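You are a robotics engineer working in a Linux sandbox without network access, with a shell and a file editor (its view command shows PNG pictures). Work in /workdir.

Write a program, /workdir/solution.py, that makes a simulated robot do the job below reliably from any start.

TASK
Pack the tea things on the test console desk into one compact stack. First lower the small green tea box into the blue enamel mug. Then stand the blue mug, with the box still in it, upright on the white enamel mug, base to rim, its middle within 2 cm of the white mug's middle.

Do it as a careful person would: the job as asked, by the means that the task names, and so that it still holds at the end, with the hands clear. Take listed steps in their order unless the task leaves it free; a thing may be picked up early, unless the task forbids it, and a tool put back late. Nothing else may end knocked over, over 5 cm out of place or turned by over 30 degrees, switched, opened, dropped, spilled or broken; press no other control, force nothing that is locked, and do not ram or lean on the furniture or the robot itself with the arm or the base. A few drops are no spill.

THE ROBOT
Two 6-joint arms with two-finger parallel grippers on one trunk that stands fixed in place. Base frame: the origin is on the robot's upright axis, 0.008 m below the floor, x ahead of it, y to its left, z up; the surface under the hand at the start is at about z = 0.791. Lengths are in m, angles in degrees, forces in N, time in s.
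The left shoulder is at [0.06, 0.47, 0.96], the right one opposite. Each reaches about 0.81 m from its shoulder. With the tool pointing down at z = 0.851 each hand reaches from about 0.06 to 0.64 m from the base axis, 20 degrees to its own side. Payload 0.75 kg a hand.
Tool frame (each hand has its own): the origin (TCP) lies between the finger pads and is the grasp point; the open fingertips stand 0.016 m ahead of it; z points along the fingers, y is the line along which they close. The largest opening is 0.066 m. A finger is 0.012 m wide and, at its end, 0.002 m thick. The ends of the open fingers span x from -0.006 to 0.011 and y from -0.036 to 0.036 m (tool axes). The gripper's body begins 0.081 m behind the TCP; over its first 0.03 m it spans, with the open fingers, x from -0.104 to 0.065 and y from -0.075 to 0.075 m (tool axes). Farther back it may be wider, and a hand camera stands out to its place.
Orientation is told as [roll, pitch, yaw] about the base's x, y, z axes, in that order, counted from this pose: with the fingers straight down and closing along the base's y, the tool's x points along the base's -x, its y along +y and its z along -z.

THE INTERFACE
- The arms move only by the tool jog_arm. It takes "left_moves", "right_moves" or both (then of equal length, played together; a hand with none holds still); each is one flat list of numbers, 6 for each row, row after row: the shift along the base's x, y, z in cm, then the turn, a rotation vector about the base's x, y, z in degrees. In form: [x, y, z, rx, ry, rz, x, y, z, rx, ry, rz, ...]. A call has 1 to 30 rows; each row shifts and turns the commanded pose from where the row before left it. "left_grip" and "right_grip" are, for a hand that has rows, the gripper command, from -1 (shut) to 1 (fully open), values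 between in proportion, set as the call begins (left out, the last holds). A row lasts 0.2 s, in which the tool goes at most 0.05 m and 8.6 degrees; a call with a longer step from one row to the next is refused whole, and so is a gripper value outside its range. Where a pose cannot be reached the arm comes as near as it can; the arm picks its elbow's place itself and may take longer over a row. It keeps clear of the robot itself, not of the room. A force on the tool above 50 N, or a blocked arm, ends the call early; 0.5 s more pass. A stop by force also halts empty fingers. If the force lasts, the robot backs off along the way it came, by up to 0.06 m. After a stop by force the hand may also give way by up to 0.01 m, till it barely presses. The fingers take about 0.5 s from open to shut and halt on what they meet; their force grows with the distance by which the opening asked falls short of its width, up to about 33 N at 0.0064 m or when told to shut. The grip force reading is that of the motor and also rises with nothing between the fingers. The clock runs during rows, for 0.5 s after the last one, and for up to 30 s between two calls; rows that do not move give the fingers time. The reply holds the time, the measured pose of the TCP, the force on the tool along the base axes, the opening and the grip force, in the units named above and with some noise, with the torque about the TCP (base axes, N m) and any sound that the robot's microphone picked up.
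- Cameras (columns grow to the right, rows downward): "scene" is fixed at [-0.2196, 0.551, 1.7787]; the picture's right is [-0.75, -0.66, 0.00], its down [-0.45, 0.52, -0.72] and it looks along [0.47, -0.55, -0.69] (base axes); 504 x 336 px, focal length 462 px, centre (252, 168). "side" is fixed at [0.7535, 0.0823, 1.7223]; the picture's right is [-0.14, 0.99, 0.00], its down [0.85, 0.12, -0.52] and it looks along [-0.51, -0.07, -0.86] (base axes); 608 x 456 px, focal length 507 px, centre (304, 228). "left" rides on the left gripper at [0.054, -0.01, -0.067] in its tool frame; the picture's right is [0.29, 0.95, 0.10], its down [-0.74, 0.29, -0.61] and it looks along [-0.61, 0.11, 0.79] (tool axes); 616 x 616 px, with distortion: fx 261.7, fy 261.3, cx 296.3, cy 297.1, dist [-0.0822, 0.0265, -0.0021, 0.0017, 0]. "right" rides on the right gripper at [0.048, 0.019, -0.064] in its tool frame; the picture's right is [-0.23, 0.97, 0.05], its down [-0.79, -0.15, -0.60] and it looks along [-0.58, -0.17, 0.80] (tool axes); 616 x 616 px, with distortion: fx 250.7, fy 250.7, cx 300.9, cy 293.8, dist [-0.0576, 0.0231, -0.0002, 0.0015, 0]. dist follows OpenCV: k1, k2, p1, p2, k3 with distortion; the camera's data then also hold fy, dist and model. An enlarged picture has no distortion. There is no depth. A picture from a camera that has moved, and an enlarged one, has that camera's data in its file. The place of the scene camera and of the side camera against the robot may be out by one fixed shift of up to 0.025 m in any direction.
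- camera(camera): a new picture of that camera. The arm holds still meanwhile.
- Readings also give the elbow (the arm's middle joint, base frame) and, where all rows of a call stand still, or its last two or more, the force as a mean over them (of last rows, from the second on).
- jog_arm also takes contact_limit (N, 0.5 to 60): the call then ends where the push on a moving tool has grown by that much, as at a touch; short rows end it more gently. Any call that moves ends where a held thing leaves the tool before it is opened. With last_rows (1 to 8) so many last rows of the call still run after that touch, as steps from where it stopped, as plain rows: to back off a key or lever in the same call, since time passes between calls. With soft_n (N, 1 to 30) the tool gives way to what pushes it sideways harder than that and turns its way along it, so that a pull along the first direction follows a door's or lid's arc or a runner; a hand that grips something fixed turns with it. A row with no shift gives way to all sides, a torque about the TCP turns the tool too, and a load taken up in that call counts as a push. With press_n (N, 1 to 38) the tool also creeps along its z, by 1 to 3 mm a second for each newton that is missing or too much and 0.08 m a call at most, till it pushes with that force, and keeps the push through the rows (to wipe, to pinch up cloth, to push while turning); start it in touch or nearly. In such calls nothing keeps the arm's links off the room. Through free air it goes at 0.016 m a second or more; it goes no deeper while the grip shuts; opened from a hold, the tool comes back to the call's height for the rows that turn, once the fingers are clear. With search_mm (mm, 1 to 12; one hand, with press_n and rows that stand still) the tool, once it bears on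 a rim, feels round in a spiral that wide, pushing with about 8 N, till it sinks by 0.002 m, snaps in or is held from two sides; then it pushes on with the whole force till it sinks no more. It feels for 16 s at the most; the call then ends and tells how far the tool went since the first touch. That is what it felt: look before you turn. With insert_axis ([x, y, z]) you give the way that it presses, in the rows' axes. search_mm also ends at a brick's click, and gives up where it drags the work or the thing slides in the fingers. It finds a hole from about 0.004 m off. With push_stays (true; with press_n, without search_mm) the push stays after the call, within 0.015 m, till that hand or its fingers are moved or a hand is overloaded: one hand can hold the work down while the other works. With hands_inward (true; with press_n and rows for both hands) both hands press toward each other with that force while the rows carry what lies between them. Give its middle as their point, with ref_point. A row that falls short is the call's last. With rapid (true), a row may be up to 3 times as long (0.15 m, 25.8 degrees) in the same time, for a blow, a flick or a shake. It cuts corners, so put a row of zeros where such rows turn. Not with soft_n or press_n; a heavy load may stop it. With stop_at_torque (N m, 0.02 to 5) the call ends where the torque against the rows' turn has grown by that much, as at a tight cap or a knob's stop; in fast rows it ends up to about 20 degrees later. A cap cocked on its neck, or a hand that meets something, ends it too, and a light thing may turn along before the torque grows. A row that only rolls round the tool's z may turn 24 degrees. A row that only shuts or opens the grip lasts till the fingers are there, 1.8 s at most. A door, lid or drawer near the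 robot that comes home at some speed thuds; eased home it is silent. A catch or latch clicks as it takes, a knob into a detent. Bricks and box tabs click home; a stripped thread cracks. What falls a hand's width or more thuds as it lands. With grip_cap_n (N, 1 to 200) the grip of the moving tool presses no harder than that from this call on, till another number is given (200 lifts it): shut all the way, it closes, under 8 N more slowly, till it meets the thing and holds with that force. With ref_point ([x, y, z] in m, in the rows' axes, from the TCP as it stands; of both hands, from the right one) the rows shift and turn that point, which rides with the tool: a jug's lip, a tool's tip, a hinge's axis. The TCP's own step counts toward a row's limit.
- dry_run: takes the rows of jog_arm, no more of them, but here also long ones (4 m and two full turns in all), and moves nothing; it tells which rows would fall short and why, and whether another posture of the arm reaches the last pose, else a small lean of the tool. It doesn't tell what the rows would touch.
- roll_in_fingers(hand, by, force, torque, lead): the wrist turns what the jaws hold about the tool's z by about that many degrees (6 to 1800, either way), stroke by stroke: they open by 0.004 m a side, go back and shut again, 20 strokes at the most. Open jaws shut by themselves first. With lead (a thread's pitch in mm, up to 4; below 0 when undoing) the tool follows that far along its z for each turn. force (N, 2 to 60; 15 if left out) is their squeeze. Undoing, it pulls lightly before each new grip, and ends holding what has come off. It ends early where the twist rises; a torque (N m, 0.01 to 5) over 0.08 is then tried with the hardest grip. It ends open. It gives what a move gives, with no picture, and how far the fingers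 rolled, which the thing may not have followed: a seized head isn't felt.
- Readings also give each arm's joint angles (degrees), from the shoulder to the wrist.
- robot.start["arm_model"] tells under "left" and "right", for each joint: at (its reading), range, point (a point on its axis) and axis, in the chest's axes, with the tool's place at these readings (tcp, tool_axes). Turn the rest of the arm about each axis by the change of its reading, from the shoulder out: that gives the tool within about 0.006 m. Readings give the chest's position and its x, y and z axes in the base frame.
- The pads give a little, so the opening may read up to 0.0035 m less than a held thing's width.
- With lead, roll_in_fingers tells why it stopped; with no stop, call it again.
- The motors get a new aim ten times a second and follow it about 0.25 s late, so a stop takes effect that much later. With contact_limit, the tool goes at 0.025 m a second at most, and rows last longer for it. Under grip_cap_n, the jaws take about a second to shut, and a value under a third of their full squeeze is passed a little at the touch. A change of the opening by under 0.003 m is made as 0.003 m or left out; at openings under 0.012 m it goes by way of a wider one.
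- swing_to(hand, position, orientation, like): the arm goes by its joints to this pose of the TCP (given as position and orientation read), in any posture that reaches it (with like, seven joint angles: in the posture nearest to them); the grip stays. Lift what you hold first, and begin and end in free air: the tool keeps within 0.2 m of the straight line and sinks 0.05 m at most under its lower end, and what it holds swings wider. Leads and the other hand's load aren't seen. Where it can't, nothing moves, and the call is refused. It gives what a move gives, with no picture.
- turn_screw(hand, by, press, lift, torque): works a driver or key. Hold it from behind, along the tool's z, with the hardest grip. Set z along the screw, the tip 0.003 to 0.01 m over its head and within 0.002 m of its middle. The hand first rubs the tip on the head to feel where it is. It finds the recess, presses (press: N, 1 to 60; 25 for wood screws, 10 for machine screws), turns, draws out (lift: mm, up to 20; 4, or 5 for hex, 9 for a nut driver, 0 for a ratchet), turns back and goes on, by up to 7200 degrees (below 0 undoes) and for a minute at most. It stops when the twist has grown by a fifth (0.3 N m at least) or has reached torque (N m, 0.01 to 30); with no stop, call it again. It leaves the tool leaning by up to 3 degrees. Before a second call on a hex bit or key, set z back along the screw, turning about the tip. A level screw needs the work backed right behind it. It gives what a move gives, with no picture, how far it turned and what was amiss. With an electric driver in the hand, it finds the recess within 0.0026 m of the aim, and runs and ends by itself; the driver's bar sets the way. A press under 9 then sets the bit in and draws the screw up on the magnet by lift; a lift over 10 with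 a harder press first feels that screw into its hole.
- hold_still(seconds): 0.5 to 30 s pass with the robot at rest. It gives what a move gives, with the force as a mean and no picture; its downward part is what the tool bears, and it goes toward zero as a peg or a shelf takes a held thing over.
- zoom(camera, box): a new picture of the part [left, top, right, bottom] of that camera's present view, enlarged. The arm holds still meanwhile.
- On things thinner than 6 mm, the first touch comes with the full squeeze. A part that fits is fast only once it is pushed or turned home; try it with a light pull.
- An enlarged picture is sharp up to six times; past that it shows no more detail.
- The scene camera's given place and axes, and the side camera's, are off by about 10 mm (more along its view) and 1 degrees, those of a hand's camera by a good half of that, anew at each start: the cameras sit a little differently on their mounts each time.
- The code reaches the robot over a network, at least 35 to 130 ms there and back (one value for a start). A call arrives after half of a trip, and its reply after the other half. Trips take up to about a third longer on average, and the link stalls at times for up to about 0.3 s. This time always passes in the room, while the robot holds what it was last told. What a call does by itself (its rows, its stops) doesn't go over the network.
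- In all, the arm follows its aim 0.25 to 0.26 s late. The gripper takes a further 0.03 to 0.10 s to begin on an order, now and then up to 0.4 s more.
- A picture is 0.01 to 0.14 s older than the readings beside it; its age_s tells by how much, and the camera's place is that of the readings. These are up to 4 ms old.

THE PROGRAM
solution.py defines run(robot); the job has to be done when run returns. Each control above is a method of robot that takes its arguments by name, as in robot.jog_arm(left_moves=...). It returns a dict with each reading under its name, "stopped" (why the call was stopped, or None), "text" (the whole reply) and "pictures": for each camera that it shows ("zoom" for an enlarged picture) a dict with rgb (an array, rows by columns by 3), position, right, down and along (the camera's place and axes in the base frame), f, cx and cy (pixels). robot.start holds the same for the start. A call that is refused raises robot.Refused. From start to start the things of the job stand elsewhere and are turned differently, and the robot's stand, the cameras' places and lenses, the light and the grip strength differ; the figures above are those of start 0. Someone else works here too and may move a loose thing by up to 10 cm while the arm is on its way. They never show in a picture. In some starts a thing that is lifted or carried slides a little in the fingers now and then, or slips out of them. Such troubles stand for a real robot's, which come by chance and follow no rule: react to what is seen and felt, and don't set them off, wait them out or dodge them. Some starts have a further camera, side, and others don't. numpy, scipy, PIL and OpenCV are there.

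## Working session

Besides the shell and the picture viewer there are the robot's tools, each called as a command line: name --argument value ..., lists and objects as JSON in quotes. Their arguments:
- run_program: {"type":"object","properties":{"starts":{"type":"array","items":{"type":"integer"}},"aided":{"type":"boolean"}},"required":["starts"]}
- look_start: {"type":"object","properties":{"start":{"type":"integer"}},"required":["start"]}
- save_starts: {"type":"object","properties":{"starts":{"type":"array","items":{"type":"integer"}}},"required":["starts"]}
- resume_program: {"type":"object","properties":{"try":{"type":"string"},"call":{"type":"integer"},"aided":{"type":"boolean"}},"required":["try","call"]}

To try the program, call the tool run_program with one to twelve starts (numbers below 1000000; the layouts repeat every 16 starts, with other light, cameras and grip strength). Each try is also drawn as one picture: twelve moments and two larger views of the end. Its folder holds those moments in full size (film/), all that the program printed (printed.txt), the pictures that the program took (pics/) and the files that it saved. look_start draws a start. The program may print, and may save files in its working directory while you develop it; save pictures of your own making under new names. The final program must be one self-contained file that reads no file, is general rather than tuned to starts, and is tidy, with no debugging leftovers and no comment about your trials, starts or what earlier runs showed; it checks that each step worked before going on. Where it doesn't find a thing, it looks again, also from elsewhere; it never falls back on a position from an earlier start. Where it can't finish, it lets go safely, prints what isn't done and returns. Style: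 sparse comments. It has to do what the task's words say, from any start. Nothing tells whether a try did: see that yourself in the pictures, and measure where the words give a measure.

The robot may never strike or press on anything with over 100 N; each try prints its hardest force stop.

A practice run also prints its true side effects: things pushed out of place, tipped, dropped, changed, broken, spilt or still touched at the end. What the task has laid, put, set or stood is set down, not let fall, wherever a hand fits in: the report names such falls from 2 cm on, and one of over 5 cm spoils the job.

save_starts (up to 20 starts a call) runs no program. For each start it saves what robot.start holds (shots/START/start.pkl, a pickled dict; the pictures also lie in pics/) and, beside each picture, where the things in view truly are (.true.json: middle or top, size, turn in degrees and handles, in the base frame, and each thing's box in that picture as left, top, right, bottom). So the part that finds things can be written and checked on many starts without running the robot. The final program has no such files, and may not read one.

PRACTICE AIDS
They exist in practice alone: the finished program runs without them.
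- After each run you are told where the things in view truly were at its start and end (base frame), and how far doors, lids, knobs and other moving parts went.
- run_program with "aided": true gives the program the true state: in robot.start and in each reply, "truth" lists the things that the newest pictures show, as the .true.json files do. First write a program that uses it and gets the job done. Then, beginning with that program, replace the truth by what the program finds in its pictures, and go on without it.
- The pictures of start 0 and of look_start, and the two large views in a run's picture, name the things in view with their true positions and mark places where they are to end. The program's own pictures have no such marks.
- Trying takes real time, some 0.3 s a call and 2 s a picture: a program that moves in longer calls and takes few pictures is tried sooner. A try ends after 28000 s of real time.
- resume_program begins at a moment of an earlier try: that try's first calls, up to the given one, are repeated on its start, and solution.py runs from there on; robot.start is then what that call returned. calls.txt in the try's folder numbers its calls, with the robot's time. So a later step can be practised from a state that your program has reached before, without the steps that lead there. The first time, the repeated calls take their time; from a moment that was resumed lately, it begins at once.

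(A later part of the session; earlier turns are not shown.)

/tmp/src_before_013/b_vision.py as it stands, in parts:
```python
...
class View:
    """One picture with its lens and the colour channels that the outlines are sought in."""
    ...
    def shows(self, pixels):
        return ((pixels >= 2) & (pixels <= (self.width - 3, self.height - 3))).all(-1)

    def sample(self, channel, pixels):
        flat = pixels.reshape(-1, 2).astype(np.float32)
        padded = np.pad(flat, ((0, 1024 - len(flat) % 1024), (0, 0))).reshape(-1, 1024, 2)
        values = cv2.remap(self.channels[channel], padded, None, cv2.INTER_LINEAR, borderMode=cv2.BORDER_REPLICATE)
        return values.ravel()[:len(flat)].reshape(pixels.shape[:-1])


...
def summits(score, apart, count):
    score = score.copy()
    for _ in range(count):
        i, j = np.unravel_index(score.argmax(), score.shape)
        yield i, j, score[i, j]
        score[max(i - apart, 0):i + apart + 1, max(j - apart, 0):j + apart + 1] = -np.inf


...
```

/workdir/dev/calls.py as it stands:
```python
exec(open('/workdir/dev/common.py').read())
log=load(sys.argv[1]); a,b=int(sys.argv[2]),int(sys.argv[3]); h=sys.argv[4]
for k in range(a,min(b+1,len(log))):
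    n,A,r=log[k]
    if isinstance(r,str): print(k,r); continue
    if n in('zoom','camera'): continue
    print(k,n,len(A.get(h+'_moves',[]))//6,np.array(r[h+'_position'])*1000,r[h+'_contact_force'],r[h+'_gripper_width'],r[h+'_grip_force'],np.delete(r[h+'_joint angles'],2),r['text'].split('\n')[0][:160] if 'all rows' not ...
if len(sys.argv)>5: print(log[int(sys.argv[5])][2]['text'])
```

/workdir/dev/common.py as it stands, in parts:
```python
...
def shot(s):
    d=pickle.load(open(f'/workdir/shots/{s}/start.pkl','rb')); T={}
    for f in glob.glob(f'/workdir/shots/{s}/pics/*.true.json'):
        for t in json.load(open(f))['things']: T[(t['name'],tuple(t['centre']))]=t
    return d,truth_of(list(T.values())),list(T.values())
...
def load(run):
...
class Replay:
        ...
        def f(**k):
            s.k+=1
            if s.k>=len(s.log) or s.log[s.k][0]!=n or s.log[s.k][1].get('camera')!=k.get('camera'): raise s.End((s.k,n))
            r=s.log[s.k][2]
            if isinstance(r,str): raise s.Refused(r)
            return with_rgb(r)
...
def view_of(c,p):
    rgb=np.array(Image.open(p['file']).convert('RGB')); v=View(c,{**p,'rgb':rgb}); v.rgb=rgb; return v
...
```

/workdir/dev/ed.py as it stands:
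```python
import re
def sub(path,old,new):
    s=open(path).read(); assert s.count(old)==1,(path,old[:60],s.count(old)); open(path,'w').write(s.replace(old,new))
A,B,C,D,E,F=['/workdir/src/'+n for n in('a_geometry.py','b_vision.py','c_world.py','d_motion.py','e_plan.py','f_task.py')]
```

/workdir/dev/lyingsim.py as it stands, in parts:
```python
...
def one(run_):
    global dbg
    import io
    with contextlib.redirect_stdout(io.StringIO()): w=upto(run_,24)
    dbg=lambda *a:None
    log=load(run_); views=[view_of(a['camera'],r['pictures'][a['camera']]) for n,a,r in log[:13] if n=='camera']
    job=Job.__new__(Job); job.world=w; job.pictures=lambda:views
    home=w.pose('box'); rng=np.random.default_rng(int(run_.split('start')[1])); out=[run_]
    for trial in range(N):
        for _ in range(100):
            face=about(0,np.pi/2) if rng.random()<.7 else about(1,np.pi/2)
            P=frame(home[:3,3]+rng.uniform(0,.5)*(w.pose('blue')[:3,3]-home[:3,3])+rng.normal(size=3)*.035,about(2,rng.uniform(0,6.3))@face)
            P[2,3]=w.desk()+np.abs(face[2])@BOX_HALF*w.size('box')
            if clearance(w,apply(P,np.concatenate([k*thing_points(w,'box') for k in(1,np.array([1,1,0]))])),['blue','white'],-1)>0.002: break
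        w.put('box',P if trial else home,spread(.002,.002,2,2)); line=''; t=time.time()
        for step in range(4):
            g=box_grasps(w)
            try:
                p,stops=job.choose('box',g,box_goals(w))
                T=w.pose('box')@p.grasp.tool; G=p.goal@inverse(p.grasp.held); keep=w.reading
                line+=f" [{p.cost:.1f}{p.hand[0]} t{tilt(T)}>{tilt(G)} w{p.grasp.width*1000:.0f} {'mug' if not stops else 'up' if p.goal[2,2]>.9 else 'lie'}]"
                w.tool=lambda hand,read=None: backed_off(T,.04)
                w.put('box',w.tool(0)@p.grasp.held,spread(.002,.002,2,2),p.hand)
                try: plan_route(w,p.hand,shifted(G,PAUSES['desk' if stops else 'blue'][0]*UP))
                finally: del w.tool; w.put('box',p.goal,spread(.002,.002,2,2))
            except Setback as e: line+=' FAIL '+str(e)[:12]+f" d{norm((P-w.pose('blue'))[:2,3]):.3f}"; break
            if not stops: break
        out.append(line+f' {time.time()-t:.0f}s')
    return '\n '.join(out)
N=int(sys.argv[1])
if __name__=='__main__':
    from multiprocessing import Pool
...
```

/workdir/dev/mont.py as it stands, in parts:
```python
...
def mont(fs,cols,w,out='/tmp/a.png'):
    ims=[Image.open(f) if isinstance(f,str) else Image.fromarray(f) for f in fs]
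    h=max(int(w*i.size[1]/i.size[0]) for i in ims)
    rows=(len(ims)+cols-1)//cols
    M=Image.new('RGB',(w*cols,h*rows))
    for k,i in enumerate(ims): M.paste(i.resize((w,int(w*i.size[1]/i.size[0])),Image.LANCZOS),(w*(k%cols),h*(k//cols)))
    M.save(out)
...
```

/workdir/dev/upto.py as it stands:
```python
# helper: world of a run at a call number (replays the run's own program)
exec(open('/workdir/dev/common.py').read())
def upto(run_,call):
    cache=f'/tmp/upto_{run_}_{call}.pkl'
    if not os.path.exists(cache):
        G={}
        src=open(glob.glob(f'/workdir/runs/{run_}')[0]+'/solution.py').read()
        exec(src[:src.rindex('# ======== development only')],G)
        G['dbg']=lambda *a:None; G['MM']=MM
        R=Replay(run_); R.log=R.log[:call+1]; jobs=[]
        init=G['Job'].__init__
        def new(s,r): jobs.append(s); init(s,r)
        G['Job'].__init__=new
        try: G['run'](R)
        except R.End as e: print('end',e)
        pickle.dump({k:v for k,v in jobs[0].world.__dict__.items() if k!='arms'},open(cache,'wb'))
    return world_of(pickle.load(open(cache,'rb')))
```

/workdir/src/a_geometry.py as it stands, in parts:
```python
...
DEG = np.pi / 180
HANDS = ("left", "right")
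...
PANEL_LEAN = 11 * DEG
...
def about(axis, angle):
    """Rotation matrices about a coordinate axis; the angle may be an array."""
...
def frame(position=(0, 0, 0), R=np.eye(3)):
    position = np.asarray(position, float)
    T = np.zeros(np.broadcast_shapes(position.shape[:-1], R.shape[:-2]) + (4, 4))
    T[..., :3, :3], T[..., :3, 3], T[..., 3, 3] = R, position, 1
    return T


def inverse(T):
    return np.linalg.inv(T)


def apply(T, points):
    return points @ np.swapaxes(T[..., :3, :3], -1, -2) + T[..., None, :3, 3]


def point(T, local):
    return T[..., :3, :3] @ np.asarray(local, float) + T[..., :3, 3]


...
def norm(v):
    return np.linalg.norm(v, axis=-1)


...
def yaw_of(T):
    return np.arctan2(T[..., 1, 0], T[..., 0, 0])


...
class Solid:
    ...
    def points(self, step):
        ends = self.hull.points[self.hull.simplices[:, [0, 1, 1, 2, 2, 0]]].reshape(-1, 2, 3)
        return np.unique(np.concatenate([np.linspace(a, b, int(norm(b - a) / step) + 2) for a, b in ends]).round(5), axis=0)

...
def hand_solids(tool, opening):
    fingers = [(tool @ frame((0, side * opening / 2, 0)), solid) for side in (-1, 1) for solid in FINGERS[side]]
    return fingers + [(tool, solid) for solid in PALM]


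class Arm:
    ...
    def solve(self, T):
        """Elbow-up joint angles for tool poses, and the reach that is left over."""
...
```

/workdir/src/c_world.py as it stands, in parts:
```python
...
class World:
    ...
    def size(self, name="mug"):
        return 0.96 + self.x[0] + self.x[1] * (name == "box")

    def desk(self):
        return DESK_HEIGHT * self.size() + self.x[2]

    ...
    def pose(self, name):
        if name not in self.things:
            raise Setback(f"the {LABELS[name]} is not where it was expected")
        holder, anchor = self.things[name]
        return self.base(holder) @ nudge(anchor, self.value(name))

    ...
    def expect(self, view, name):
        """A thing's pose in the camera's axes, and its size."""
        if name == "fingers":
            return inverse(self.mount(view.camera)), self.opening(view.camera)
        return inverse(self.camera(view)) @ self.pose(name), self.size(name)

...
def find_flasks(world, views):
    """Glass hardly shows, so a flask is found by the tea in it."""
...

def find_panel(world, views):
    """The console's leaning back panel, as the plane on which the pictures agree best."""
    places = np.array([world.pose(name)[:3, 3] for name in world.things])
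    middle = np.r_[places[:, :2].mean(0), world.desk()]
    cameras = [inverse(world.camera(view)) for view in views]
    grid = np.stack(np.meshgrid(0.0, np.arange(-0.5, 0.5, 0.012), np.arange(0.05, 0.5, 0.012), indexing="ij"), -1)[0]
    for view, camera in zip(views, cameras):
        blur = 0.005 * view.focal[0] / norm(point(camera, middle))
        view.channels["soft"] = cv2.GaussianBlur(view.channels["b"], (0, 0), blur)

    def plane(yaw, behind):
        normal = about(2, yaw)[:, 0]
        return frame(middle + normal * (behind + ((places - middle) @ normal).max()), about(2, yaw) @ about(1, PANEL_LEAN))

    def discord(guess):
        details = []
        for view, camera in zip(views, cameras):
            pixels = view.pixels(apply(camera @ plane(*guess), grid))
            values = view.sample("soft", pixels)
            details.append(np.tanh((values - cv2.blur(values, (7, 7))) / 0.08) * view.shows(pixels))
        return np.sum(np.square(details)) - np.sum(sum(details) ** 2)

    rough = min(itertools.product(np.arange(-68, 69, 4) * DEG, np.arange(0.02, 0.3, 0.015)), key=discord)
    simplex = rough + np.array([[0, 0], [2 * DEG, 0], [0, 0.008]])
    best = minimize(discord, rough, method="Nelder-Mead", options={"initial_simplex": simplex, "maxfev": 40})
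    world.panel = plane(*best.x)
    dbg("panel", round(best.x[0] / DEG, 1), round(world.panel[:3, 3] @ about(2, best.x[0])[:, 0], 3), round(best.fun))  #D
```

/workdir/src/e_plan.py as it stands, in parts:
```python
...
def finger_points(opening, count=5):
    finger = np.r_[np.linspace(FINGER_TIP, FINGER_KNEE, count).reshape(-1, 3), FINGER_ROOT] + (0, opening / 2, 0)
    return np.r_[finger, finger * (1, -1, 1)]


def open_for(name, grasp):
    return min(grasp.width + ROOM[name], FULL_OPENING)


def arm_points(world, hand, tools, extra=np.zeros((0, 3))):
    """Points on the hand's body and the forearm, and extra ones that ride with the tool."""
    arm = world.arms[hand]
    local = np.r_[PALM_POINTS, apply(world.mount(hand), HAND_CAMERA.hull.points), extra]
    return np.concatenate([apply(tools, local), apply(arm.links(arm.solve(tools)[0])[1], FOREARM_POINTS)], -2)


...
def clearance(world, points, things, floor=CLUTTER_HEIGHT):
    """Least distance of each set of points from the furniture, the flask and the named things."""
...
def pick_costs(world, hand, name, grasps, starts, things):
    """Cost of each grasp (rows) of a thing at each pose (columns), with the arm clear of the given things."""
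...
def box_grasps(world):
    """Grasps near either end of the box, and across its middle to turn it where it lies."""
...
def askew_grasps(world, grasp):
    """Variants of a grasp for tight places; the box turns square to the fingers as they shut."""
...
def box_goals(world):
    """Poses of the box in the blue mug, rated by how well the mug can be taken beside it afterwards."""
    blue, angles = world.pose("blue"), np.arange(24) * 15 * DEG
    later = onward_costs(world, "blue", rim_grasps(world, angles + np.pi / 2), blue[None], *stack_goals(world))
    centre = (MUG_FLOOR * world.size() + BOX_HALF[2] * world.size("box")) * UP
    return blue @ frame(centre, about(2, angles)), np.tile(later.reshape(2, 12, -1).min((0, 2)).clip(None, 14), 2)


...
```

```bash
cd /workdir && for s in 17 23; do echo "=== $s"; grep -v 'pick err\|^route\|place err' runs/013_start$s/dbg.txt | awk '/DROP/{f=1} /plan blue/{f=0} f' | awk '/  see/{l=$0;next} /LOST/{print l} {print}' | sed 's/white.*//' | cut -c1-150 ; done; grep -h '^plan\|^relay' runs/013_start2{0,2}/dbg.txt; grep -h real runs/013*/dbg.txt
```

```text
=== 17
DROP ['box'] 4 21
  #57 blue [402.1 111.6 843.7] y-51 t0.0 box [541.1  89.5 960.8] y-92 t19.6 
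SOUND heard thud
SETBACK let go on purpose
  #75 blue [402.2 111.5 843.7] y-51 t0.0 box [541.1 109.4 847.3] y87 t0.1 
plan box left False 29 1.4
  #78 blue [402.2 111.5 843.7] y-51 t0.0 box [541.1 109.4 847.3] y87 t0.1 
  #82 blue [402.2 111.4 843.8] y-51 t0.0 box [541.1 109.4 847.4] y87 t0.1 
  #91 blue [402.2 111.4 843.9] y-51 t0.0 box [541.2 109.5 847.4] y87 t0.2 
  #97 blue [402.2 111.5 844. ] y-51 t0.0 box [541.2 109.6 847.5] y87 t0.2 
width 0.0374 0.038 8.3
  #103 blue [402.2 111.5 844. ] y-51 t0.0 box [537.7 117.4 887.8] y-93 t2.0 
held [-1.3 -0.9 -1.2  3.7 -0.4  0.9] [-0.4 -0.3 -1.7] 0.0374
  see blue: sc0/119x ri24/143x le24/60x si34/94x
LOST ['blue']
  #108 box [393.4 125.4 968.8] y-111 t0.6 
RETRY the tea box or the blue mug is not where it was expected
  #113 box [393.4 125.7 968.8] y-111 t0.6 
held [-0.8 -0.7 -1.3  3.6 -0.2  0.8] [-0.  -0.4 -1.5] 0.0374
handle blue 1.01 -0.19
  #121 blue [369.3  67.3 843.2] y-51 t0.9 box [393.5 125.8 968.7] y-111 t0.7 
  #127 blue [369.4  67.  843.3] y-51 t0.7 box [358.3  79.5 970.9] y-82 t0.4 
  #132 blue [369.4  66.9 843.5] y-51 t0.6 box [358.8  79.  941. ] y-81 t0.2 
  #141 blue [369.4  66.9 843.6] y-51 t0.6 box [359.1  79.3 906.8] y-81 t0.6 
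final err [-0.  -0.2 53.9 -0.1 -0.   0.1] 0.0021
  #146 blue [369.4  67.  843.6] y-51 t0.6 box [359.5  79.9 853.5] y-81 t1.3 
final err [ 0.5  0.3  0.6  0.7 -0.1  0.5] 0.0021
  #154 blue [368.7  66.8 843.3] y-51 t0.5 box [359.   80.4 852.4] y-82 t0.9 
=== 23
DROP ['box'] 3 24
  #54 blue [328.3 150.1 844.2] y-60 t0.0 box [452.4 194.2 941.5] y-3 t28.2 
SETBACK let go on purpose
  #71 blue [328.3 149.4 843.6] y-60 t0.0 box [420.4 125.4 820.5] y23 t90.0 
relay inf 35.42400610320484 [ 62.5 130.6  -0.7   8.    1.  149.8]
plan box left True 6 8.9
  #83 blue [328.5 149.2 843.5] y-60 t0.0 box [420.8 125.  820.4] y23 t90.0 
  #87 blue [328.4 149.3 843.5] y-60 t0.0 box [420.7 125.1 820.5] y22 t90.0 
  #96 blue [328.4 149.3 843.8] y-60 t0.0 box [420.7 125.1 820.7] y22 t90.0 
  #105 blue [328.4 149.3 844. ] y-60 t0.0 box [420.7 125.1 820.8] y22 t90.0 
width 0.0597 0.0597 5.5
STOPPED stopped in row 5 (left hand): the held thing left the tool; the commanded pose is now the measured one
SETBACK stopped in row 5 (left hand): the held thing left the tool; the commanded pose is now the measured one
  #132 blue [328.6 149.1 843.9] y-60 t0.0 box [418.5 124.4 820.7] y19 t90.0 
relay 45.48928467324373 35.83527869854173 [ 64.7 131.5  -0.8   8.1   0.5 149.8]
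plan box left True 6 8.9
  #144 blue [328.6 148.9 843.9] y-60 t0.1 box [418.5 124.3 820.8] y19 t90.0 
  #148 blue [328.6 148.9 843.8] y-60 t0.1 box [418.6 124.3 820.7] y18 t90.0 
  see box: sc0/110x ri0/103x le0/114x si0/109x
LOST ['box']
  #157 blue [328.6 148.9 843.8] y-60 t0.1 
SETBACK the tea box is not where it was expected
  #173 blue [328.6 148.7 844.2] y-60 t0.1 box [483.  192.8 820.5] y17 t90.1 
relay 27.15542516841624 26.656308000727737 [  0.8  63.3  -0.2  -0.1  -0.1 -30. ]
plan box left False 34 9.0
  #181 blue [328.6 148.7 844.2] y-60 t0.1 box [483.  192.8 820.5] y17 t90.1 
  #185 blue [328.6 148.6 844.1] y-60 t0.1 box [483.1 192.8 820.4] y18 t90.2 
  #192 blue [328.6 148.5 844.1] y-60 t0.1 box [483.1 192.7 820.4] y18 t90.2 
  #198 blue [328.6 148.5 844.1] y-60 t0.1 box [483.1 192.7 820.4] y17 t90.3 
width 0.0591 0.0595 6.2
  #204 blue [328.6 148.5 844. ] y-60 t0.1 box [475.4 204.3 867.7] y-162 t90.2 
held [ 0.5  1.6 -0.8 -5.7  0.  -0.3] [ 0.2 -0.9  0. ] 0.0591
STOPPED stopped in row 5 (left hand): the held thing left the tool; the commanded pose is now the measured one
SETBACK stopped in row 5 (left hand): the held thing left the tool; the commanded pose is now the measured one
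  #220 blue [328.5 148.3 844.3] y-60 t0.1 box [472.4 221.8 820.2] y34 t90.1 
relay 30.257193003020465 26.840989664185454 [ 61.3  38.    0.1  -0.1  -0.1 -60. ]
plan box left False 34 8.9
  #228 blue [328.5 148.3 844.3] y-60 t0.1 box [472.4 221.8 820.2] y34 t90.1 
  #232 blue [328.5 148.3 844.3] y-60 t0.1 box [472.4 221.9 820.3] y34 t90.1 
  #239 blue [328.5 148.3 844.3] y-60 t0.1 box [472.4 221.9 820.3] y34 t90.1 
  #247 blue [328.5 148.3 844.4] y-60 t0.1 box [472.4 222.  820.3] y33 t90.1 
width 0.0594 0.0595 6.9
  #253 blue [328.5 148.3 844.4] y-60 t0.1 box [462.7 231.  865. ] y-147 t90.2 
held [ 0.5  2.  -0.6 -6.1 -0.1 -0.4] [-0.1 -0.7  0.1] 0.0594
  #259 blue [328.6 148.4 844.6] y-60 t0.1 box [319.8 162.4 969.6] y90 t2.2 
  #268 blue [328.5 148.2 844.7] y-60 t0.1 box [319.7 162.1 942.1] y89 t0.3 
  #276 blue [328.5 148.2 844.6] y-60 t0.1 box [320.  162.7 907.4] y89 t0.8 
final err [-0.4  0.3 53.6  0.6 -0.4 -0.7] 0.0047
  #281 blue [328.5 148.2 844.7] y-60 t0.1 box [321.1 162.7 858.6] y88 t1.0 
final err [ 0.7  0.3  4.7 -1.1  0.4 -2. ] 0.0047
  #291 blue [328.5 148.4 844.6] y-61 t0.1 box [320.6 161.6 853.9] y87 t0.6 
plan box left False 0 0.0
relay 14.509520917524402 17.07625099919414 [-98.9  18.2  16.1 -59.2  86.8  90.8]
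plan box left False 41 1.6
plan blue right False 36 1.5
plan box left False 0 0.0
plan box left False 0 0.0
plan blue right False 18 2.3
real 561 cpu 21
real 410 cpu 35
real 373 cpu 17
real 748 cpu 97
real 180 cpu 30
real 260 cpu 77
```

View /workdir/runs/013_start17/film.png

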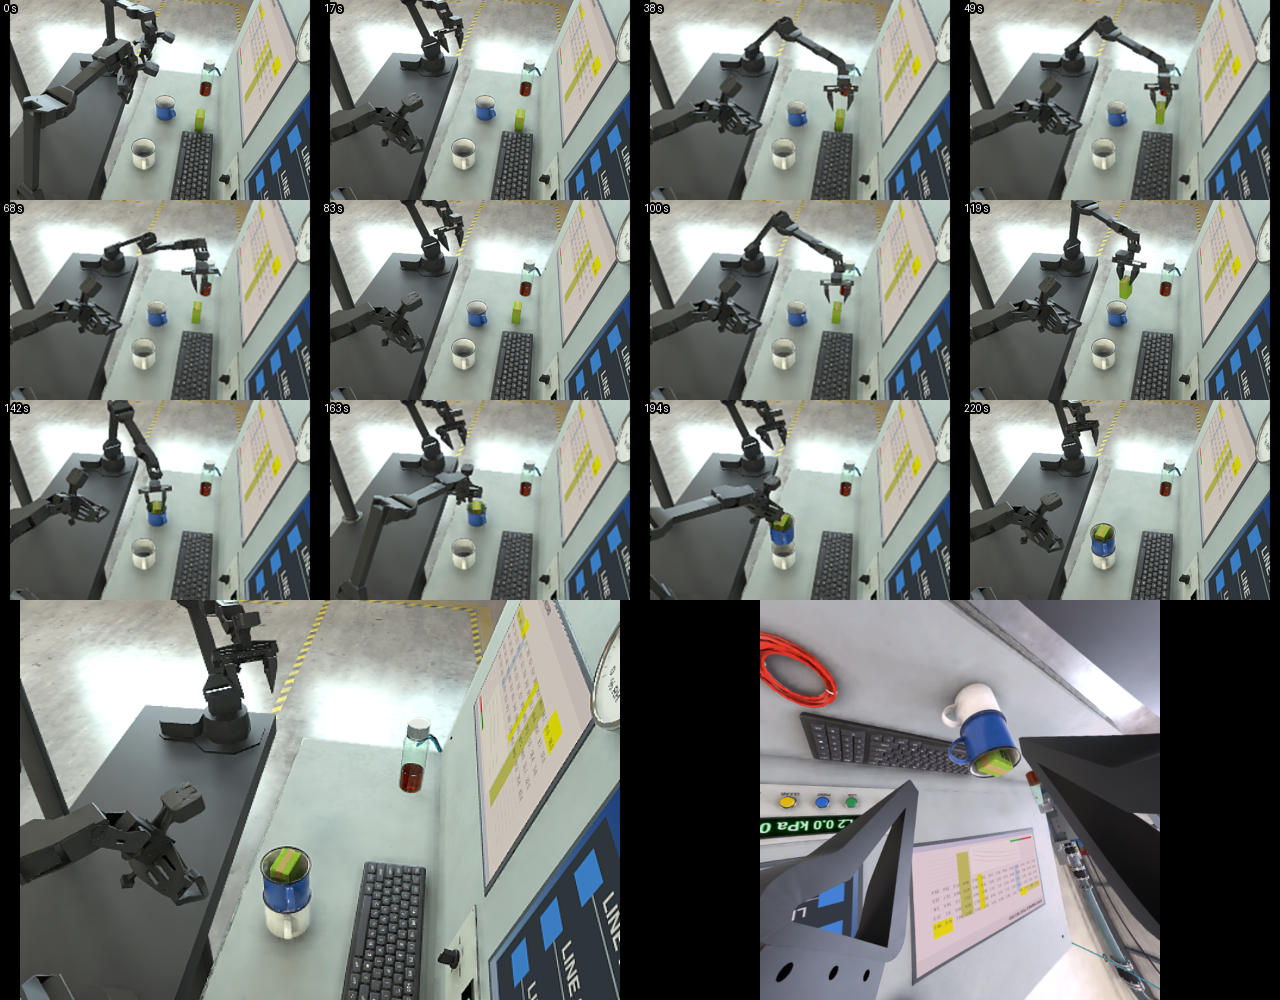

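```bash
cd /workdir && python3 dev/calls.py 013_start23 106 116 left; python3 dev/calls.py 013_start23 199 209 left; cat > /tmp/t.py <<'EOF'
exec(open('/workdir/dev/upto.py').read())
ims=[]
for r in ('013_start25','013_start27'):
    log=load(r); w=upto(r,len(log)-13)
    print(r,w.pose('box').round(2)[:3], w.flasks, w.panel.round(3)[:3,3],yaw_of(w.panel)/DEG, w.size(), w.desk())
    ims+=[p['file'] for n,a,x in log[-4:] for p in x['pictures'].values() if a['camera'] in('side','scene')]
    G=box_grasps(w); goals=box_goals(w)
    for g in G:
        T=w.pose('box')@g.tool; tilt=np.arccos(-T[2,2])/DEG
        if tilt<60:
            print(round(tilt),T[:3,2].round(1),T[:3,0].round(1),[(round(float(pick_costs(w,h,'box',askew_grasps(w,g),w.pose('box'),w.things).min()),1), round(w.arms[h].solve(T)[1]*1000),round(1000*clearance(w,arm_points(w,h,T),w.things,0.015))) for h in HANDS],round(1000*clearance(w,apply(T,finger_points(open_for('box',g))),['blue'],-.01)))
mont(ims,4,400)
EOF
python3 /tmp/t.py
```

```text
106 jog_arm 3 [419.3 123.7 848.7] [16.9, -16.2, -3.3] 0.066 0.0 [ 42.1  39.1  72.    4.8  73.8 152. ] time: 136.6
107 jog_arm 3 [418.2 122.9 850.5] [20.1, -16.1, -2.8] 0.066 0.1 [ 42.3  38.6  72.5   4.8  73.3 152.1] time: 137.8
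108 jog_arm 3 [418.8 123.8 849.9] [17.4, -16.5, -2.5] 0.066 0.2 [ 42.1  38.4  73.    4.8  72.7 152. ] time: 139.0
109 jog_arm 3 [418.  124.5 847.4] [11.3, -10.2, 0.0] 0.066 0.1 [ 42.1  38.4  73.6   4.8  72.  151.9] time: 140.3
110 jog_arm 3 [417.4 124.9 846. ] [11.2, -9.1, 0.9] 0.066 0.1 [ 42.1  38.4  73.9   4.9  71.8 151.9] time: 141.5
111 jog_arm 7 [416.8 125.3 845.3] [7.8, -4.8, -0.9] 0.0597 5.5 [ 42.1  38.4  74.    4.9  71.7 151.9] time: 144.2
112 jog_arm 5 [418.5 124.2 901.3] [3.4, -4.2, 1.2] 0.0432 0.2 [ 42.1  36.3  66.7   4.7  82.9 152. ] time: 146.2
113 hold_still 0 [418.5 124.2 901.3] [3.6, -2.6, 0.6] 0.0111 0.0 [ 42.1  36.3  66.7   4.7  82.9 152. ] time: 148.3
114 hold_still 0 [418.5 124.2 901.3] [3.1, -3.1, 2.2] 0.0 14.8 [ 42.1  36.3  66.7   4.7  82.9 152. ] time: 150.4
115 jog_arm 7 [418.5 124.2 901.3] [3.2, -2.7, 1.7] 0.012 0.0 [ 42.1  36.3  66.7   4.7  82.9 152. ] time: 153.1
116 jog_arm 4 [418.2 125.  909.5] [17.3, -15.3, 1.2] 0.012 0.2 [ 40.6  30.   76.    8.8  72.4 149.4] time: 154.5
199 jog_arm 7 [466.6 227.6 829.8] [-8.2, 1.6, 3.5] 0.0591 6.2 [ 22.1  23.4 112.9  54.3  26.1  83.7] time: 279.8
200 jog_arm 5 [458.7 240.3 875.6] [12.3, -5.3, -6.7] 0.0591 6.4 [ 20.8  15.5 114.4  46.1  30.5  92.1] time: 281.4
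205 jog_arm 30 [409.1 210.1 989.6] [-0.6, -0.8, -0.2] 0.0306 0.0 [ 28.2   1.6 107.3  25.   49.4 112.1] time: 285.3
206 hold_still 0 [409.1 210.1 989.6] [-0.8, -1.1, 0.3] 0.0 26.1 [ 28.2   1.6 107.3  25.   49.4 112. ] time: 287.4
207 hold_still 0 [409.1 210.1 989.6] [0.2, -0.7, -0.6] 0.0 25.6 [ 28.2   1.6 107.3  25.   49.4 112. ] time: 289.5
208 jog_arm 7 [409.1 210.1 989.6] [-1.2, -0.2, 0.4] 0.012 0.1 [ 28.2   1.6 107.3  25.   49.4 112. ] time: 291.7
209 jog_arm 30 [ 219.3  308.1 1079. ] [1.8, -5.7, 6.9] 0.012 0.0 [ 46.6 -45.9 128.6  -1.4  66.1   1.3] time: 298.5
Starting over: let go on purpose
end (82, 'camera')
013_start25 [[-0.    0.03 -1.    0.62]
 [-0.   -1.   -0.03 -0.05]
 [-1.    0.    0.    0.8 ]] [array([0.57, 0.16, 0.77])] [ 0.48 -0.13  0.77] -65.52523374557497 1.0021089239261385 0.7725924089721783
34 [ 0.6  0.  -0.8] [0.8 0.  0.6] [(inf, -64, -15), (inf, 21, -29)] -16
34 [-0.6 -0.  -0.8] [-0.8 -0.   0.6] [(inf, -275, -81), (inf, -224, -109)] -73
41 [ 0.7  0.  -0.8] [0.8 0.  0.7] [(inf, -53, -13), (inf, 34, -23)] -15
41 [-0.7 -0.  -0.8] [-0.8 -0.   0.7] [(inf, -289, -85), (inf, -239, -113)] -77
48 [ 0.7  0.  -0.7] [0.7 0.  0.7] [(inf, -45, -12), (inf, 45, -18)] -13
48 [-0.7 -0.  -0.7] [-0.7 -0.   0.7] [(inf, -302, -89), (inf, -254, -117)] -80
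55 [ 0.8  0.  -0.6] [0.6 0.  0.8] [(inf, -38, -18), (inf, 54, -18)] -12
55 [-0.8 -0.  -0.6] [-0.6 -0.   0.8] [(inf, -314, -93), (inf, -266, -121)] -82
55 [-0.8 -0.  -0.6] [ 0.6  0.  -0.8] [(inf, -312, -92), (inf, -264, -120)] -81
55 [ 0.8  0.  -0.6] [-0.6 -0.  -0.8] [(inf, -39, -11), (inf, 53, -15)] -12
48 [-0.7 -0.  -0.7] [ 0.7  0.  -0.7] [(inf, -300, -88), (inf, -251, -117)] -78
48 [ 0.7  0.  -0.7] [-0.7 -0.  -0.7] [(inf, -46, -12), (inf, 44, -19)] -13
41 [-0.7 -0.  -0.8] [ 0.8  0.  -0.7] [(inf, -287, -84), (inf, -237, -113)] -75
41 [ 0.7  0.  -0.8] [-0.8 -0.  -0.7] [(inf, -55, -14), (inf, 32, -24)] -15
34 [-0.6 -0.  -0.8] [ 0.8  0.  -0.6] [(inf, -273, -80), (inf, -221, -109)] -72
34 [ 0.6  0.  -0.8] [-0.8 -0.  -0.6] [(inf, -66, -16), (inf, 19, -31)] -17
0 [-0. -0. -1.] [ 1.  0. -0.] [(inf, -162, -45), (inf, -96, -77)] -43
0 [-0. -0. -1.] [-1. -0.  0.] [(inf, -165, -47), (inf, -99, -77)] -44
0 [-0. -0. -1.] [ 1.  0. -0.] [(inf, -162, -45), (inf, -96, -77)] -43
0 [-0. -0. -1.] [-1. -0.  0.] [(inf, -165, -47), (inf, -99, -77)] -44
Starting over: let go on purpose
end (72, 'camera')
013_start27 [[ 0.05  0.01  1.    0.56]
 [ 1.    0.   -0.05  0.14]
 [-0.    1.   -0.01  0.81]] [array([0.53, 0.21, 0.79])] [ 0.63 -0.05  0.79] 0.8001496791839597 1.0284156754964147 0.7923671199816196
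34 [-0.6  0.  -0.8] [-0.8  0.   0.6] [(inf, -130, -131), (inf, -283, -131)] -30
34 [ 0.6 -0.  -0.8] [ 0.8 -0.   0.6] [(inf, 135, 2), (inf, -101, 2)] -17
41 [-0.7  0.  -0.8] [-0.8  0.   0.7] [(inf, -146, -137), (inf, -296, -137)] -36
41 [ 0.7 -0.  -0.8] [ 0.8 -0.   0.7] [(inf, 149, 5), (inf, -93, 5)] -11
48 [-0.7  0.  -0.7] [-0.7  0.   0.7] [(inf, -161, -141), (inf, -307, -141)] -41
48 [ 0.7 -0.  -0.7] [ 0.7 -0.   0.7] [(inf, 161, -11), (inf, -86, -11)] -8
55 [-0.8  0.  -0.6] [-0.6  0.   0.8] [(inf, -175, -152), (inf, -318, -152)] -45
55 [ 0.8 -0.  -0.6] [ 0.6 -0.   0.8] [(inf, 171, -28), (inf, -81, -28)] -7
55 [ 0.8 -0.  -0.6] [-0.6  0.  -0.8] [(inf, 169, -3), (inf, -82, -1)] -8
55 [-0.8  0.  -0.6] [ 0.6 -0.  -0.8] [(inf, -173, -149), (inf, -316, -149)] -43
48 [ 0.7 -0.  -0.7] [-0.7  0.  -0.7] [(inf, 159, 7), (inf, -87, 10)] -10
48 [-0.7  0.  -0.7] [ 0.7 -0.  -0.7] [(inf, -159, -131), (inf, -305, -131)] -39
41 [ 0.7 -0.  -0.8] [-0.8  0.  -0.7] [(inf, 147, 6), (inf, -94, 6)] -14
41 [-0.7  0.  -0.8] [ 0.8 -0.  -0.7] [(inf, -143, -111), (inf, -293, -111)] -33
34 [ 0.6 -0.  -0.8] [-0.8  0.  -0.6] [(inf, 132, -2), (inf, -103, -2)] -20
34 [-0.6  0.  -0.8] [ 0.8 -0.  -0.6] [(inf, -127, -89), (inf, -281, -89)] -27
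0 [-0. -0. -1.] [-1.   0.1  0. ] [(inf, 4, -25), (inf, -185, -25)] -27
0 [-0. -0. -1.] [ 1.  -0.1 -0. ] [(inf, 7, -24), (inf, -183, -24)] -30
0 [-0. -0. -1.] [-1.   0.1  0. ] [(inf, 4, -25), (inf, -185, -25)] -27
0 [-0. -0. -1.] [ 1.  -0.1 -0. ] [(inf, 7, -24), (inf, -183, -24)] -30
```

View /tmp/a.png

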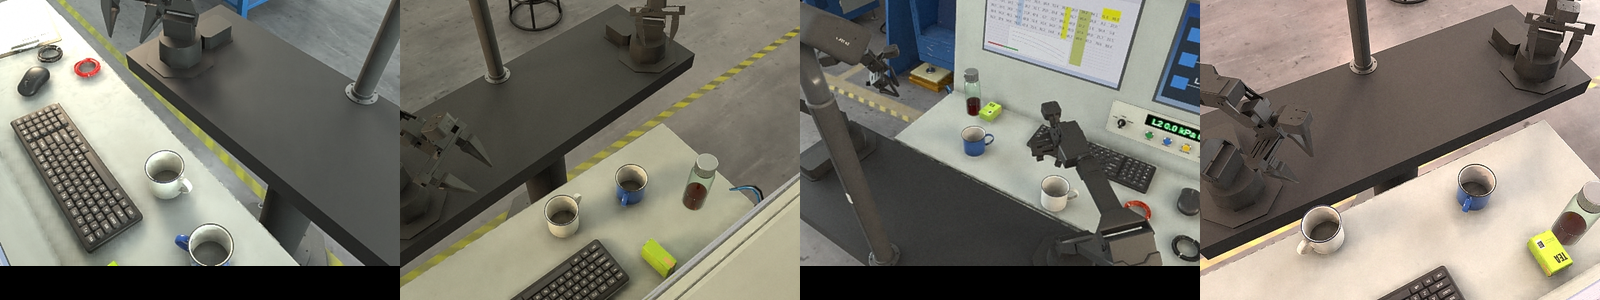

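```bash
cd /workdir && for d in runs/00[6-9]* runs/01*; do echo -n "$(basename $d | sed 's/start//') $(grep -h '^panel' $d/dbg.txt | tail -1 | cut -d' ' -f2-); "; done; echo; grep 'pick err' runs/013_start23/dbg.txt | sed -n 4,6p; ls dev; cat > /tmp/t.py <<'EOF'
exec(open('/workdir/dev/upto.py').read())
log=load('013_start25')
mont([p['file'] for n,a,x in log[:14] if n=='camera' for p in x['pictures'].values()],4,450)
print([ (t['name'],t['centre'],t['yaw'],t['size']) for t in shot(25)[2] if 'console' in t['name']])
EOF
python3 /tmp/t.py
```

```text
006_2 4.2 0.555 -3160; 006_6 -1.0 0.526 -2303; 007_0 4.6 0.632 -3739; 007_1 -3.8 0.643 -2193; 007_10 42.3 0.568 -3203; 007_13 47.9 0.521 -2395; 007_3 -0.8 0.601 -1473; 007_5 -4.6 0.484 -4044; 007_7 12.8 0.515 -2077; 007_8 1.5 0.594 -2066; 008_0 4.4 0.632 -3748; 008_1 -3.6 0.643 -2223; 008_11 0.2 0.631 -5080; 008_4 5.1 0.676 -2703; 008_8 1.4 0.593 -2097; 008_9 -4.6 0.669 -1326; 009_12 -5.4 0.524 -2097; 009_13 47.9 0.525 -2419; 009_14 1.7 0.64 -4926; 009_15 4.5 0.525 -4213; 009_6 -1.1 0.524 -2341; 009_8 1.6 0.594 -2081; 010_100 5.5 0.679 -1674; 010_101 -5.5 0.486 -1809; 010_102 -0.0 0.521 -5762; 010_103 5.0 0.677 -4114; 010_104 0.6 0.595 -3090; 010_105 -4.2 0.67 -1460; 010_106 41.9 0.576 -4638; 010_107 0.5 0.627 -2470; 010_108 -6.1 0.527 -1690; 010_109 47.8 0.529 -4155; 010_110 1.9 0.639 -3373; 010_111 4.3 0.525 -2496; 011_16 4.4 0.637 -3788; 011_18 3.7 0.55 -2693; 011_21 -4.9 0.646 -3735; 011_26 41.5 0.572 -2175; 012_18 3.8 0.55 -2994; 012_19 -1.2 0.6 -3187; 012_23 4.2 0.676 -1283; 012_30 1.4 0.636 -1455; 013_17 -3.7 0.64 -3319; 013_20 5.9 0.68 -2254; 013_22 0.4 0.525 -6407; 013_23 4.3 0.679 -1202; 013_25 -65.5 0.315 -961; 013_27 0.8 0.627 -3753; 
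pick err [ 4.   3.7 57.   7.6  3.6 -0.6]
pick err [ 4.1  4.9 38.9  4.8  3.1 -0.9]
pick err [ 0.2  0.  15.7  2.3  2.3 -0.3]
bench.py
calls.py
carve.py
cases
common.py
dbg.py
ed.py
err.pkl
err1.py
err2.py
err3.py
err4.py
exp1.py
fing.py
fing2.py
fing3.py
fing4.py
flasksim.py
force.py
g8.py
harvest.py
kin0.py
lag.py
logger.py
lyingsim.py
mont.py
pics.py
plansim.py
replay.py
scen_drop.py
scen_move.py
searchsim.py
shape.py
upto.py
[]
```

View /tmp/a.png

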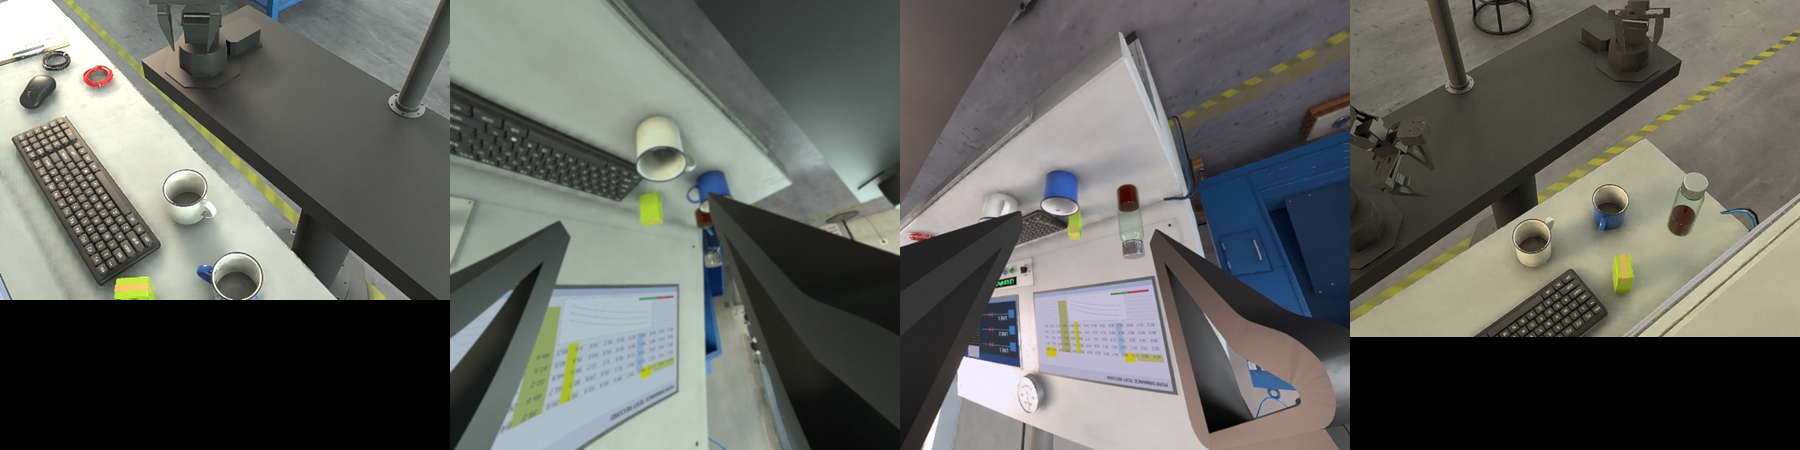

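```bash
cd /workdir && cat > dev/panelsim.py <<'EOF'
exec(open('/workdir/dev/upto.py').read())
import io,re
def first_survey(run_):
    txt=open(f'/workdir/runs/{run_}/dbg.txt').read(); k=int(re.findall(r'#(\d+)',txt[:txt.index('\npanel')])[-1])
    with contextlib.redirect_stdout(io.StringIO()): w=upto(run_,k)
    log=load(run_); last={a['camera']:r['pictures'][a['camera']] for n,a,r in log[:k+1] if n=='camera'}
    return w,[view_of(c,p) for c,p in last.items()],[View(c,log[0][2]['pictures'][c]) for c in HANDS]
RUNS=[os.path.basename(d) for d in sorted(glob.glob('/workdir/runs/00[6-9]*')+glob.glob('/workdir/runs/0[1-9]*')) if os.path.exists(d+'/dbg.txt')]
def one(run_):
    global dbg
    w,views,earlier=first_survey(run_); out=[]
    for drop in ((),('side',),('side','scene')):
        v=[x for x in views if x.camera not in drop]
        dbg=lambda *a:None; find_flasks(w,views+earlier)
        dbg=lambda *a:out.append(' '.join(map(str,a[1:]))); t=time.time(); find_panel(w,v+earlier*EARLIER)
    return f'{run_:13}'.replace('start','')+' | '.join(out)+f' {time.time()-t:.0f}s'
EARLIER=int(sys.argv[1])
if __name__=='__main__':
    from multiprocessing import Pool
    with Pool(2) as p:
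        for r in p.imap(one,sys.argv[2:] or RUNS): print(r,flush=True)
EOF
python3 - <<'EOF'
exec(open('/workdir/dev/ed.py').read())
s=open(C).read(); a=s.index('def find_panel(')
s=s[:a]+'''def find_panel(world, views):
    """The console's leaning back panel, as the plane behind the things on which the pictures agree best."""
    places = np.array([world.pose(name)[:3, 3] for name in world.things])
    middle = np.r_[places[:, :2].mean(0), world.desk()]
    cameras = [inverse(world.camera(view)) for view in views]
    grid = np.stack(np.meshgrid(0.0, np.arange(-0.5, 0.5, 0.012), np.arange(0.11, 0.52, 0.012), indexing="ij"), -1)[0]
    for view, camera in zip(views, cameras):
        blur = 0.005 * view.focal[0] / norm(point(camera, middle))
        view.channels["soft"] = cv2.GaussianBlur(view.channels["b"], (0, 0), blur)

    def plane(yaw, behind):
        normal = about(2, yaw)[:, 0]
        return frame(middle + normal * (behind + ((places - middle) @ normal).max()), about(2, yaw) @ about(1, PANEL_LEAN))

    def discord(guess):
        details, panel = [np.zeros(grid.shape[:2])], plane(*guess)
        for view, camera in zip(views, cameras):
            if inverse(camera @ panel)[0, 3] < -0.05:
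                pixels = view.pixels(apply(camera @ panel, grid))
                values = view.sample("soft", pixels)
                details.append(np.tanh((values - cv2.blur(values, (7, 7))) / 0.08) * view.shows(pixels))
        return np.sum(np.square(details)) - np.sum(sum(details) ** 2)

    guesses = np.stack(np.meshgrid(np.arange(-68, 69, 3) * DEG, np.arange(0.02, 0.3, 0.01), indexing="ij"), -1)
    simplex = np.array([[0, 0], [2 * DEG, 0], [0, 0.006]])
    fits = [minimize(discord, guesses[i, j], method="Nelder-Mead", options={"initial_simplex": guesses[i, j] + simplex, "maxfev": 30})
            for i, j, _ in summits(-np.apply_along_axis(discord, -1, guesses), 3, 5)]
    best = min(fits, key=lambda fit: fit.fun)
    world.panel = plane(*best.x)
    dbg("panel", round(best.x[0] / DEG, 1), round(world.panel[:3, 3] @ about(2, best.x[0])[:, 0], 3), round(best.fun), round(min([f.fun for f in fits if norm((f.x - best.x) * (0.2, 1)) > 0.025] + [0]) / best.fun, 2))  #D


'''
open(C,'w').write(s)
EOF
export OMP_NUM_THREADS=1 OPENBLAS_NUM_THREADS=1; for e in 0 1; do timeout 280 python3 dev/panelsim.py $e 013_start25 007_start7 012_start23 010_start105 007_start3 012_start30 010_start101 007_start13 010_start108 011_start26; done
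```

```text
013_25  -5.3 0.674 -840 0.95 | -5.3 0.674 -840 0.77 | -5.3 0.675 -834 0.82 1s
013_25  -5.0 0.674 -1794 0.94 | -5.0 0.674 -1794 0.86 | -4.9 0.674 -1785 0.87 1smultiprocessing.pool.RemoteTraceback: 
"""
Traceback (most recent call last):
  File "/workdir/dev/panelsim.py", line 11, in one
    w,views,earlier=first_survey(run_); out=[]
                    ~~~~~~~~~~~~^^^^^^
  File "/workdir/dev/panelsim.py", line 4, in first_survey
    txt=open(f'/workdir/runs/{run_}/dbg.txt').read(); k=int(re.findall(r'#(\d+)',txt[:txt.index('\npanel')])[-1])
                                                            ~~~~~~~~~~~~~~~~~~~~~~~~~~~~~~~~~~~~~~~~~~~~~~~~^^^^
IndexError: list index out of range
"""

The above exception was the direct cause of the following exception:

Traceback (most recent call last):
  File "/workdir/dev/panelsim.py", line 21, in <module>
    for r in p.imap(one,sys.argv[2:] or RUNS): print(r,flush=True)
             ~~~~~~^^^^^^^^^^^^^^^^^^^^^^^^^^
IndexError: list index out of range
multiprocessing.pool.RemoteTraceback: 
"""
Traceback (most recent call last):
  File "/workdir/dev/panelsim.py", line 11, in one
    w,views,earlier=first_survey(run_); out=[]
                    ~~~~~~~~~~~~^^^^^^
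  File "/workdir/dev/panelsim.py", line 4, in first_survey
    txt=open(f'/workdir/runs/{run_}/dbg.txt').read(); k=int(re.findall(r'#(\d+)',txt[:txt.index('\npanel')])[-1])
                                                            ~~~~~~~~~~~~~~~~~~~~~~~~~~~~~~~~~~~~~~~~~~~~~~~~^^^^
IndexError: list index out of range
"""

The above exception was the direct cause of the following exception:

Traceback (most recent call last):
  File "/workdir/dev/panelsim.py", line 21, in <module>
    for r in p.imap(one,sys.argv[2:] or RUNS): print(r,flush=True)
             ~~~~~~^^^^^^^^^^^^^^^^^^^^^^^^^^
IndexError: list index out of range
```

```bash
cd /workdir && python3 - <<'EOF'
exec(open('/workdir/dev/ed.py').read())
sub(C,'''        view.channels["soft"] = cv2.GaussianBlur(view.channels["b"], (0, 0), blur)
''','''        view.channels["soft"] = cv2.GaussianBlur(view.channels["b"], (0, 0), blur)
        view.channels["free"] = np.ones((view.height, view.width), np.float32)
        for pose, solid in hand_solids(*world.expect(view, "fingers"))[:4] if view.camera in HANDS else []:
            pixels = view.pixels(apply(pose, solid.points(0.001)))
            if view.shows(pixels).any():
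                cv2.fillConvexPoly(view.channels["free"], cv2.convexHull(pixels[view.shows(pixels)].astype(np.int32)), 0)
''')
sub(C,'''                values = view.sample("soft", pixels)
                details.append(np.tanh((values - cv2.blur(values, (7, 7))) / 0.08) * view.shows(pixels))
''','''                values, free = view.sample("soft", pixels), view.sample("free", pixels) * view.shows(pixels)
                details.append(np.tanh((values - cv2.blur(values, (7, 7))) / 0.08) * cv2.erode(free, np.ones((7, 7))))
''')
sub('/workdir/dev/panelsim.py',"k=int(re.findall(r'#(\\d+)',txt[:txt.index('\\npanel')])[-1])","k=int((re.findall(r'#(\\d+)',txt)[:1]+re.findall(r'#(\\d+)',txt[:txt.index('\\npanel')]))[-1])")
EOF
export OMP_NUM_THREADS=1 OPENBLAS_NUM_THREADS=1; for e in 0 1; do timeout 280 python3 dev/panelsim.py $e 013_start25 007_start7 012_start23 010_start105 007_start3 012_start30 010_start101 007_start13 010_start108 011_start26 2>&1 | tail -12; done
```

```text
013_25  -5.3 0.675 -620 0.93 | -5.3 0.675 -620 0.87 | -5.3 0.675 -619 0.82 1s
007_7   21.5 0.538 -1304 0.81 | 4.5 0.675 -772 0.89 | 0.9 0.679 -693 0.9 1s
012_23  4.2 0.677 -994 0.67 | 4.1 0.677 -759 0.9 | 4.1 0.677 -759 0.69 1s
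010_105 -4.2 0.672 -1034 0.79 | -4.2 0.672 -1034 0.79 | -5.8 0.671 -564 0.87 1s
007_3   -2.0 0.601 -1255 0.8 | -2.0 0.601 -927 0.71 | -2.0 0.601 -927 0.71 1s
012_30  -0.3 0.637 -1056 0.58 | 1.5 0.638 -957 0.6 | 1.5 0.638 -957 0.59 1s
010_101 -4.8 0.487 -874 0.82 | -4.8 0.488 -825 0.87 | -4.4 0.488 -526 0.81 1s
007_13  47.5 0.528 -1341 0.7 | 47.6 0.527 -875 0.47 | 47.6 0.527 -875 0.46 1s
010_108 -4.8 0.525 -1156 0.54 | -4.9 0.525 -1138 0.69 | -4.8 0.526 -680 0.85 1s
011_26  41.6 0.572 -1652 0.47 | 41.6 0.572 -1652 0.47 | 42.5 0.565 -1128 0.56 1s
013_25  46.5 0.479 -1182 1.0 | 46.8 0.47 -1186 0.95 | 46.8 0.47 -1186 0.95 2s
007_7   5.0 0.675 -1823 0.87 | 4.4 0.675 -1388 0.73 | 4.4 0.677 -1313 0.75 2s
012_23  4.3 0.677 -1248 0.9 | 24.4 0.764 -1008 1.0 | 4.2 0.679 -1008 0.9 2s
010_105 -4.0 0.676 -1928 0.65 | -4.0 0.676 -1928 0.63 | 0.9 0.689 -1372 0.89 2s
007_3   -1.9 0.601 -2060 0.74 | -1.8 0.6 -1623 0.68 | -1.8 0.6 -1623 0.68 2s
012_30  0.0 0.638 -1823 0.66 | 1.4 0.637 -1677 0.58 | 1.4 0.637 -1677 0.57 2s
010_101 -5.1 0.487 -1597 0.74 | -5.0 0.488 -1546 0.76 | -4.7 0.489 -991 0.77 2s
007_13  47.6 0.527 -2740 0.4 | 47.6 0.528 -2024 -0.0 | 47.6 0.528 -2024 -0.0 2s
010_108 -6.2 0.527 -1760 0.63 | -6.0 0.529 -1744 0.71 | -6.2 0.527 -1182 0.77 2s
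011_26  42.0 0.57 -2636 0.42 | 42.0 0.57 -2636 0.42 | 42.5 0.566 -1913 0.58 2s
```

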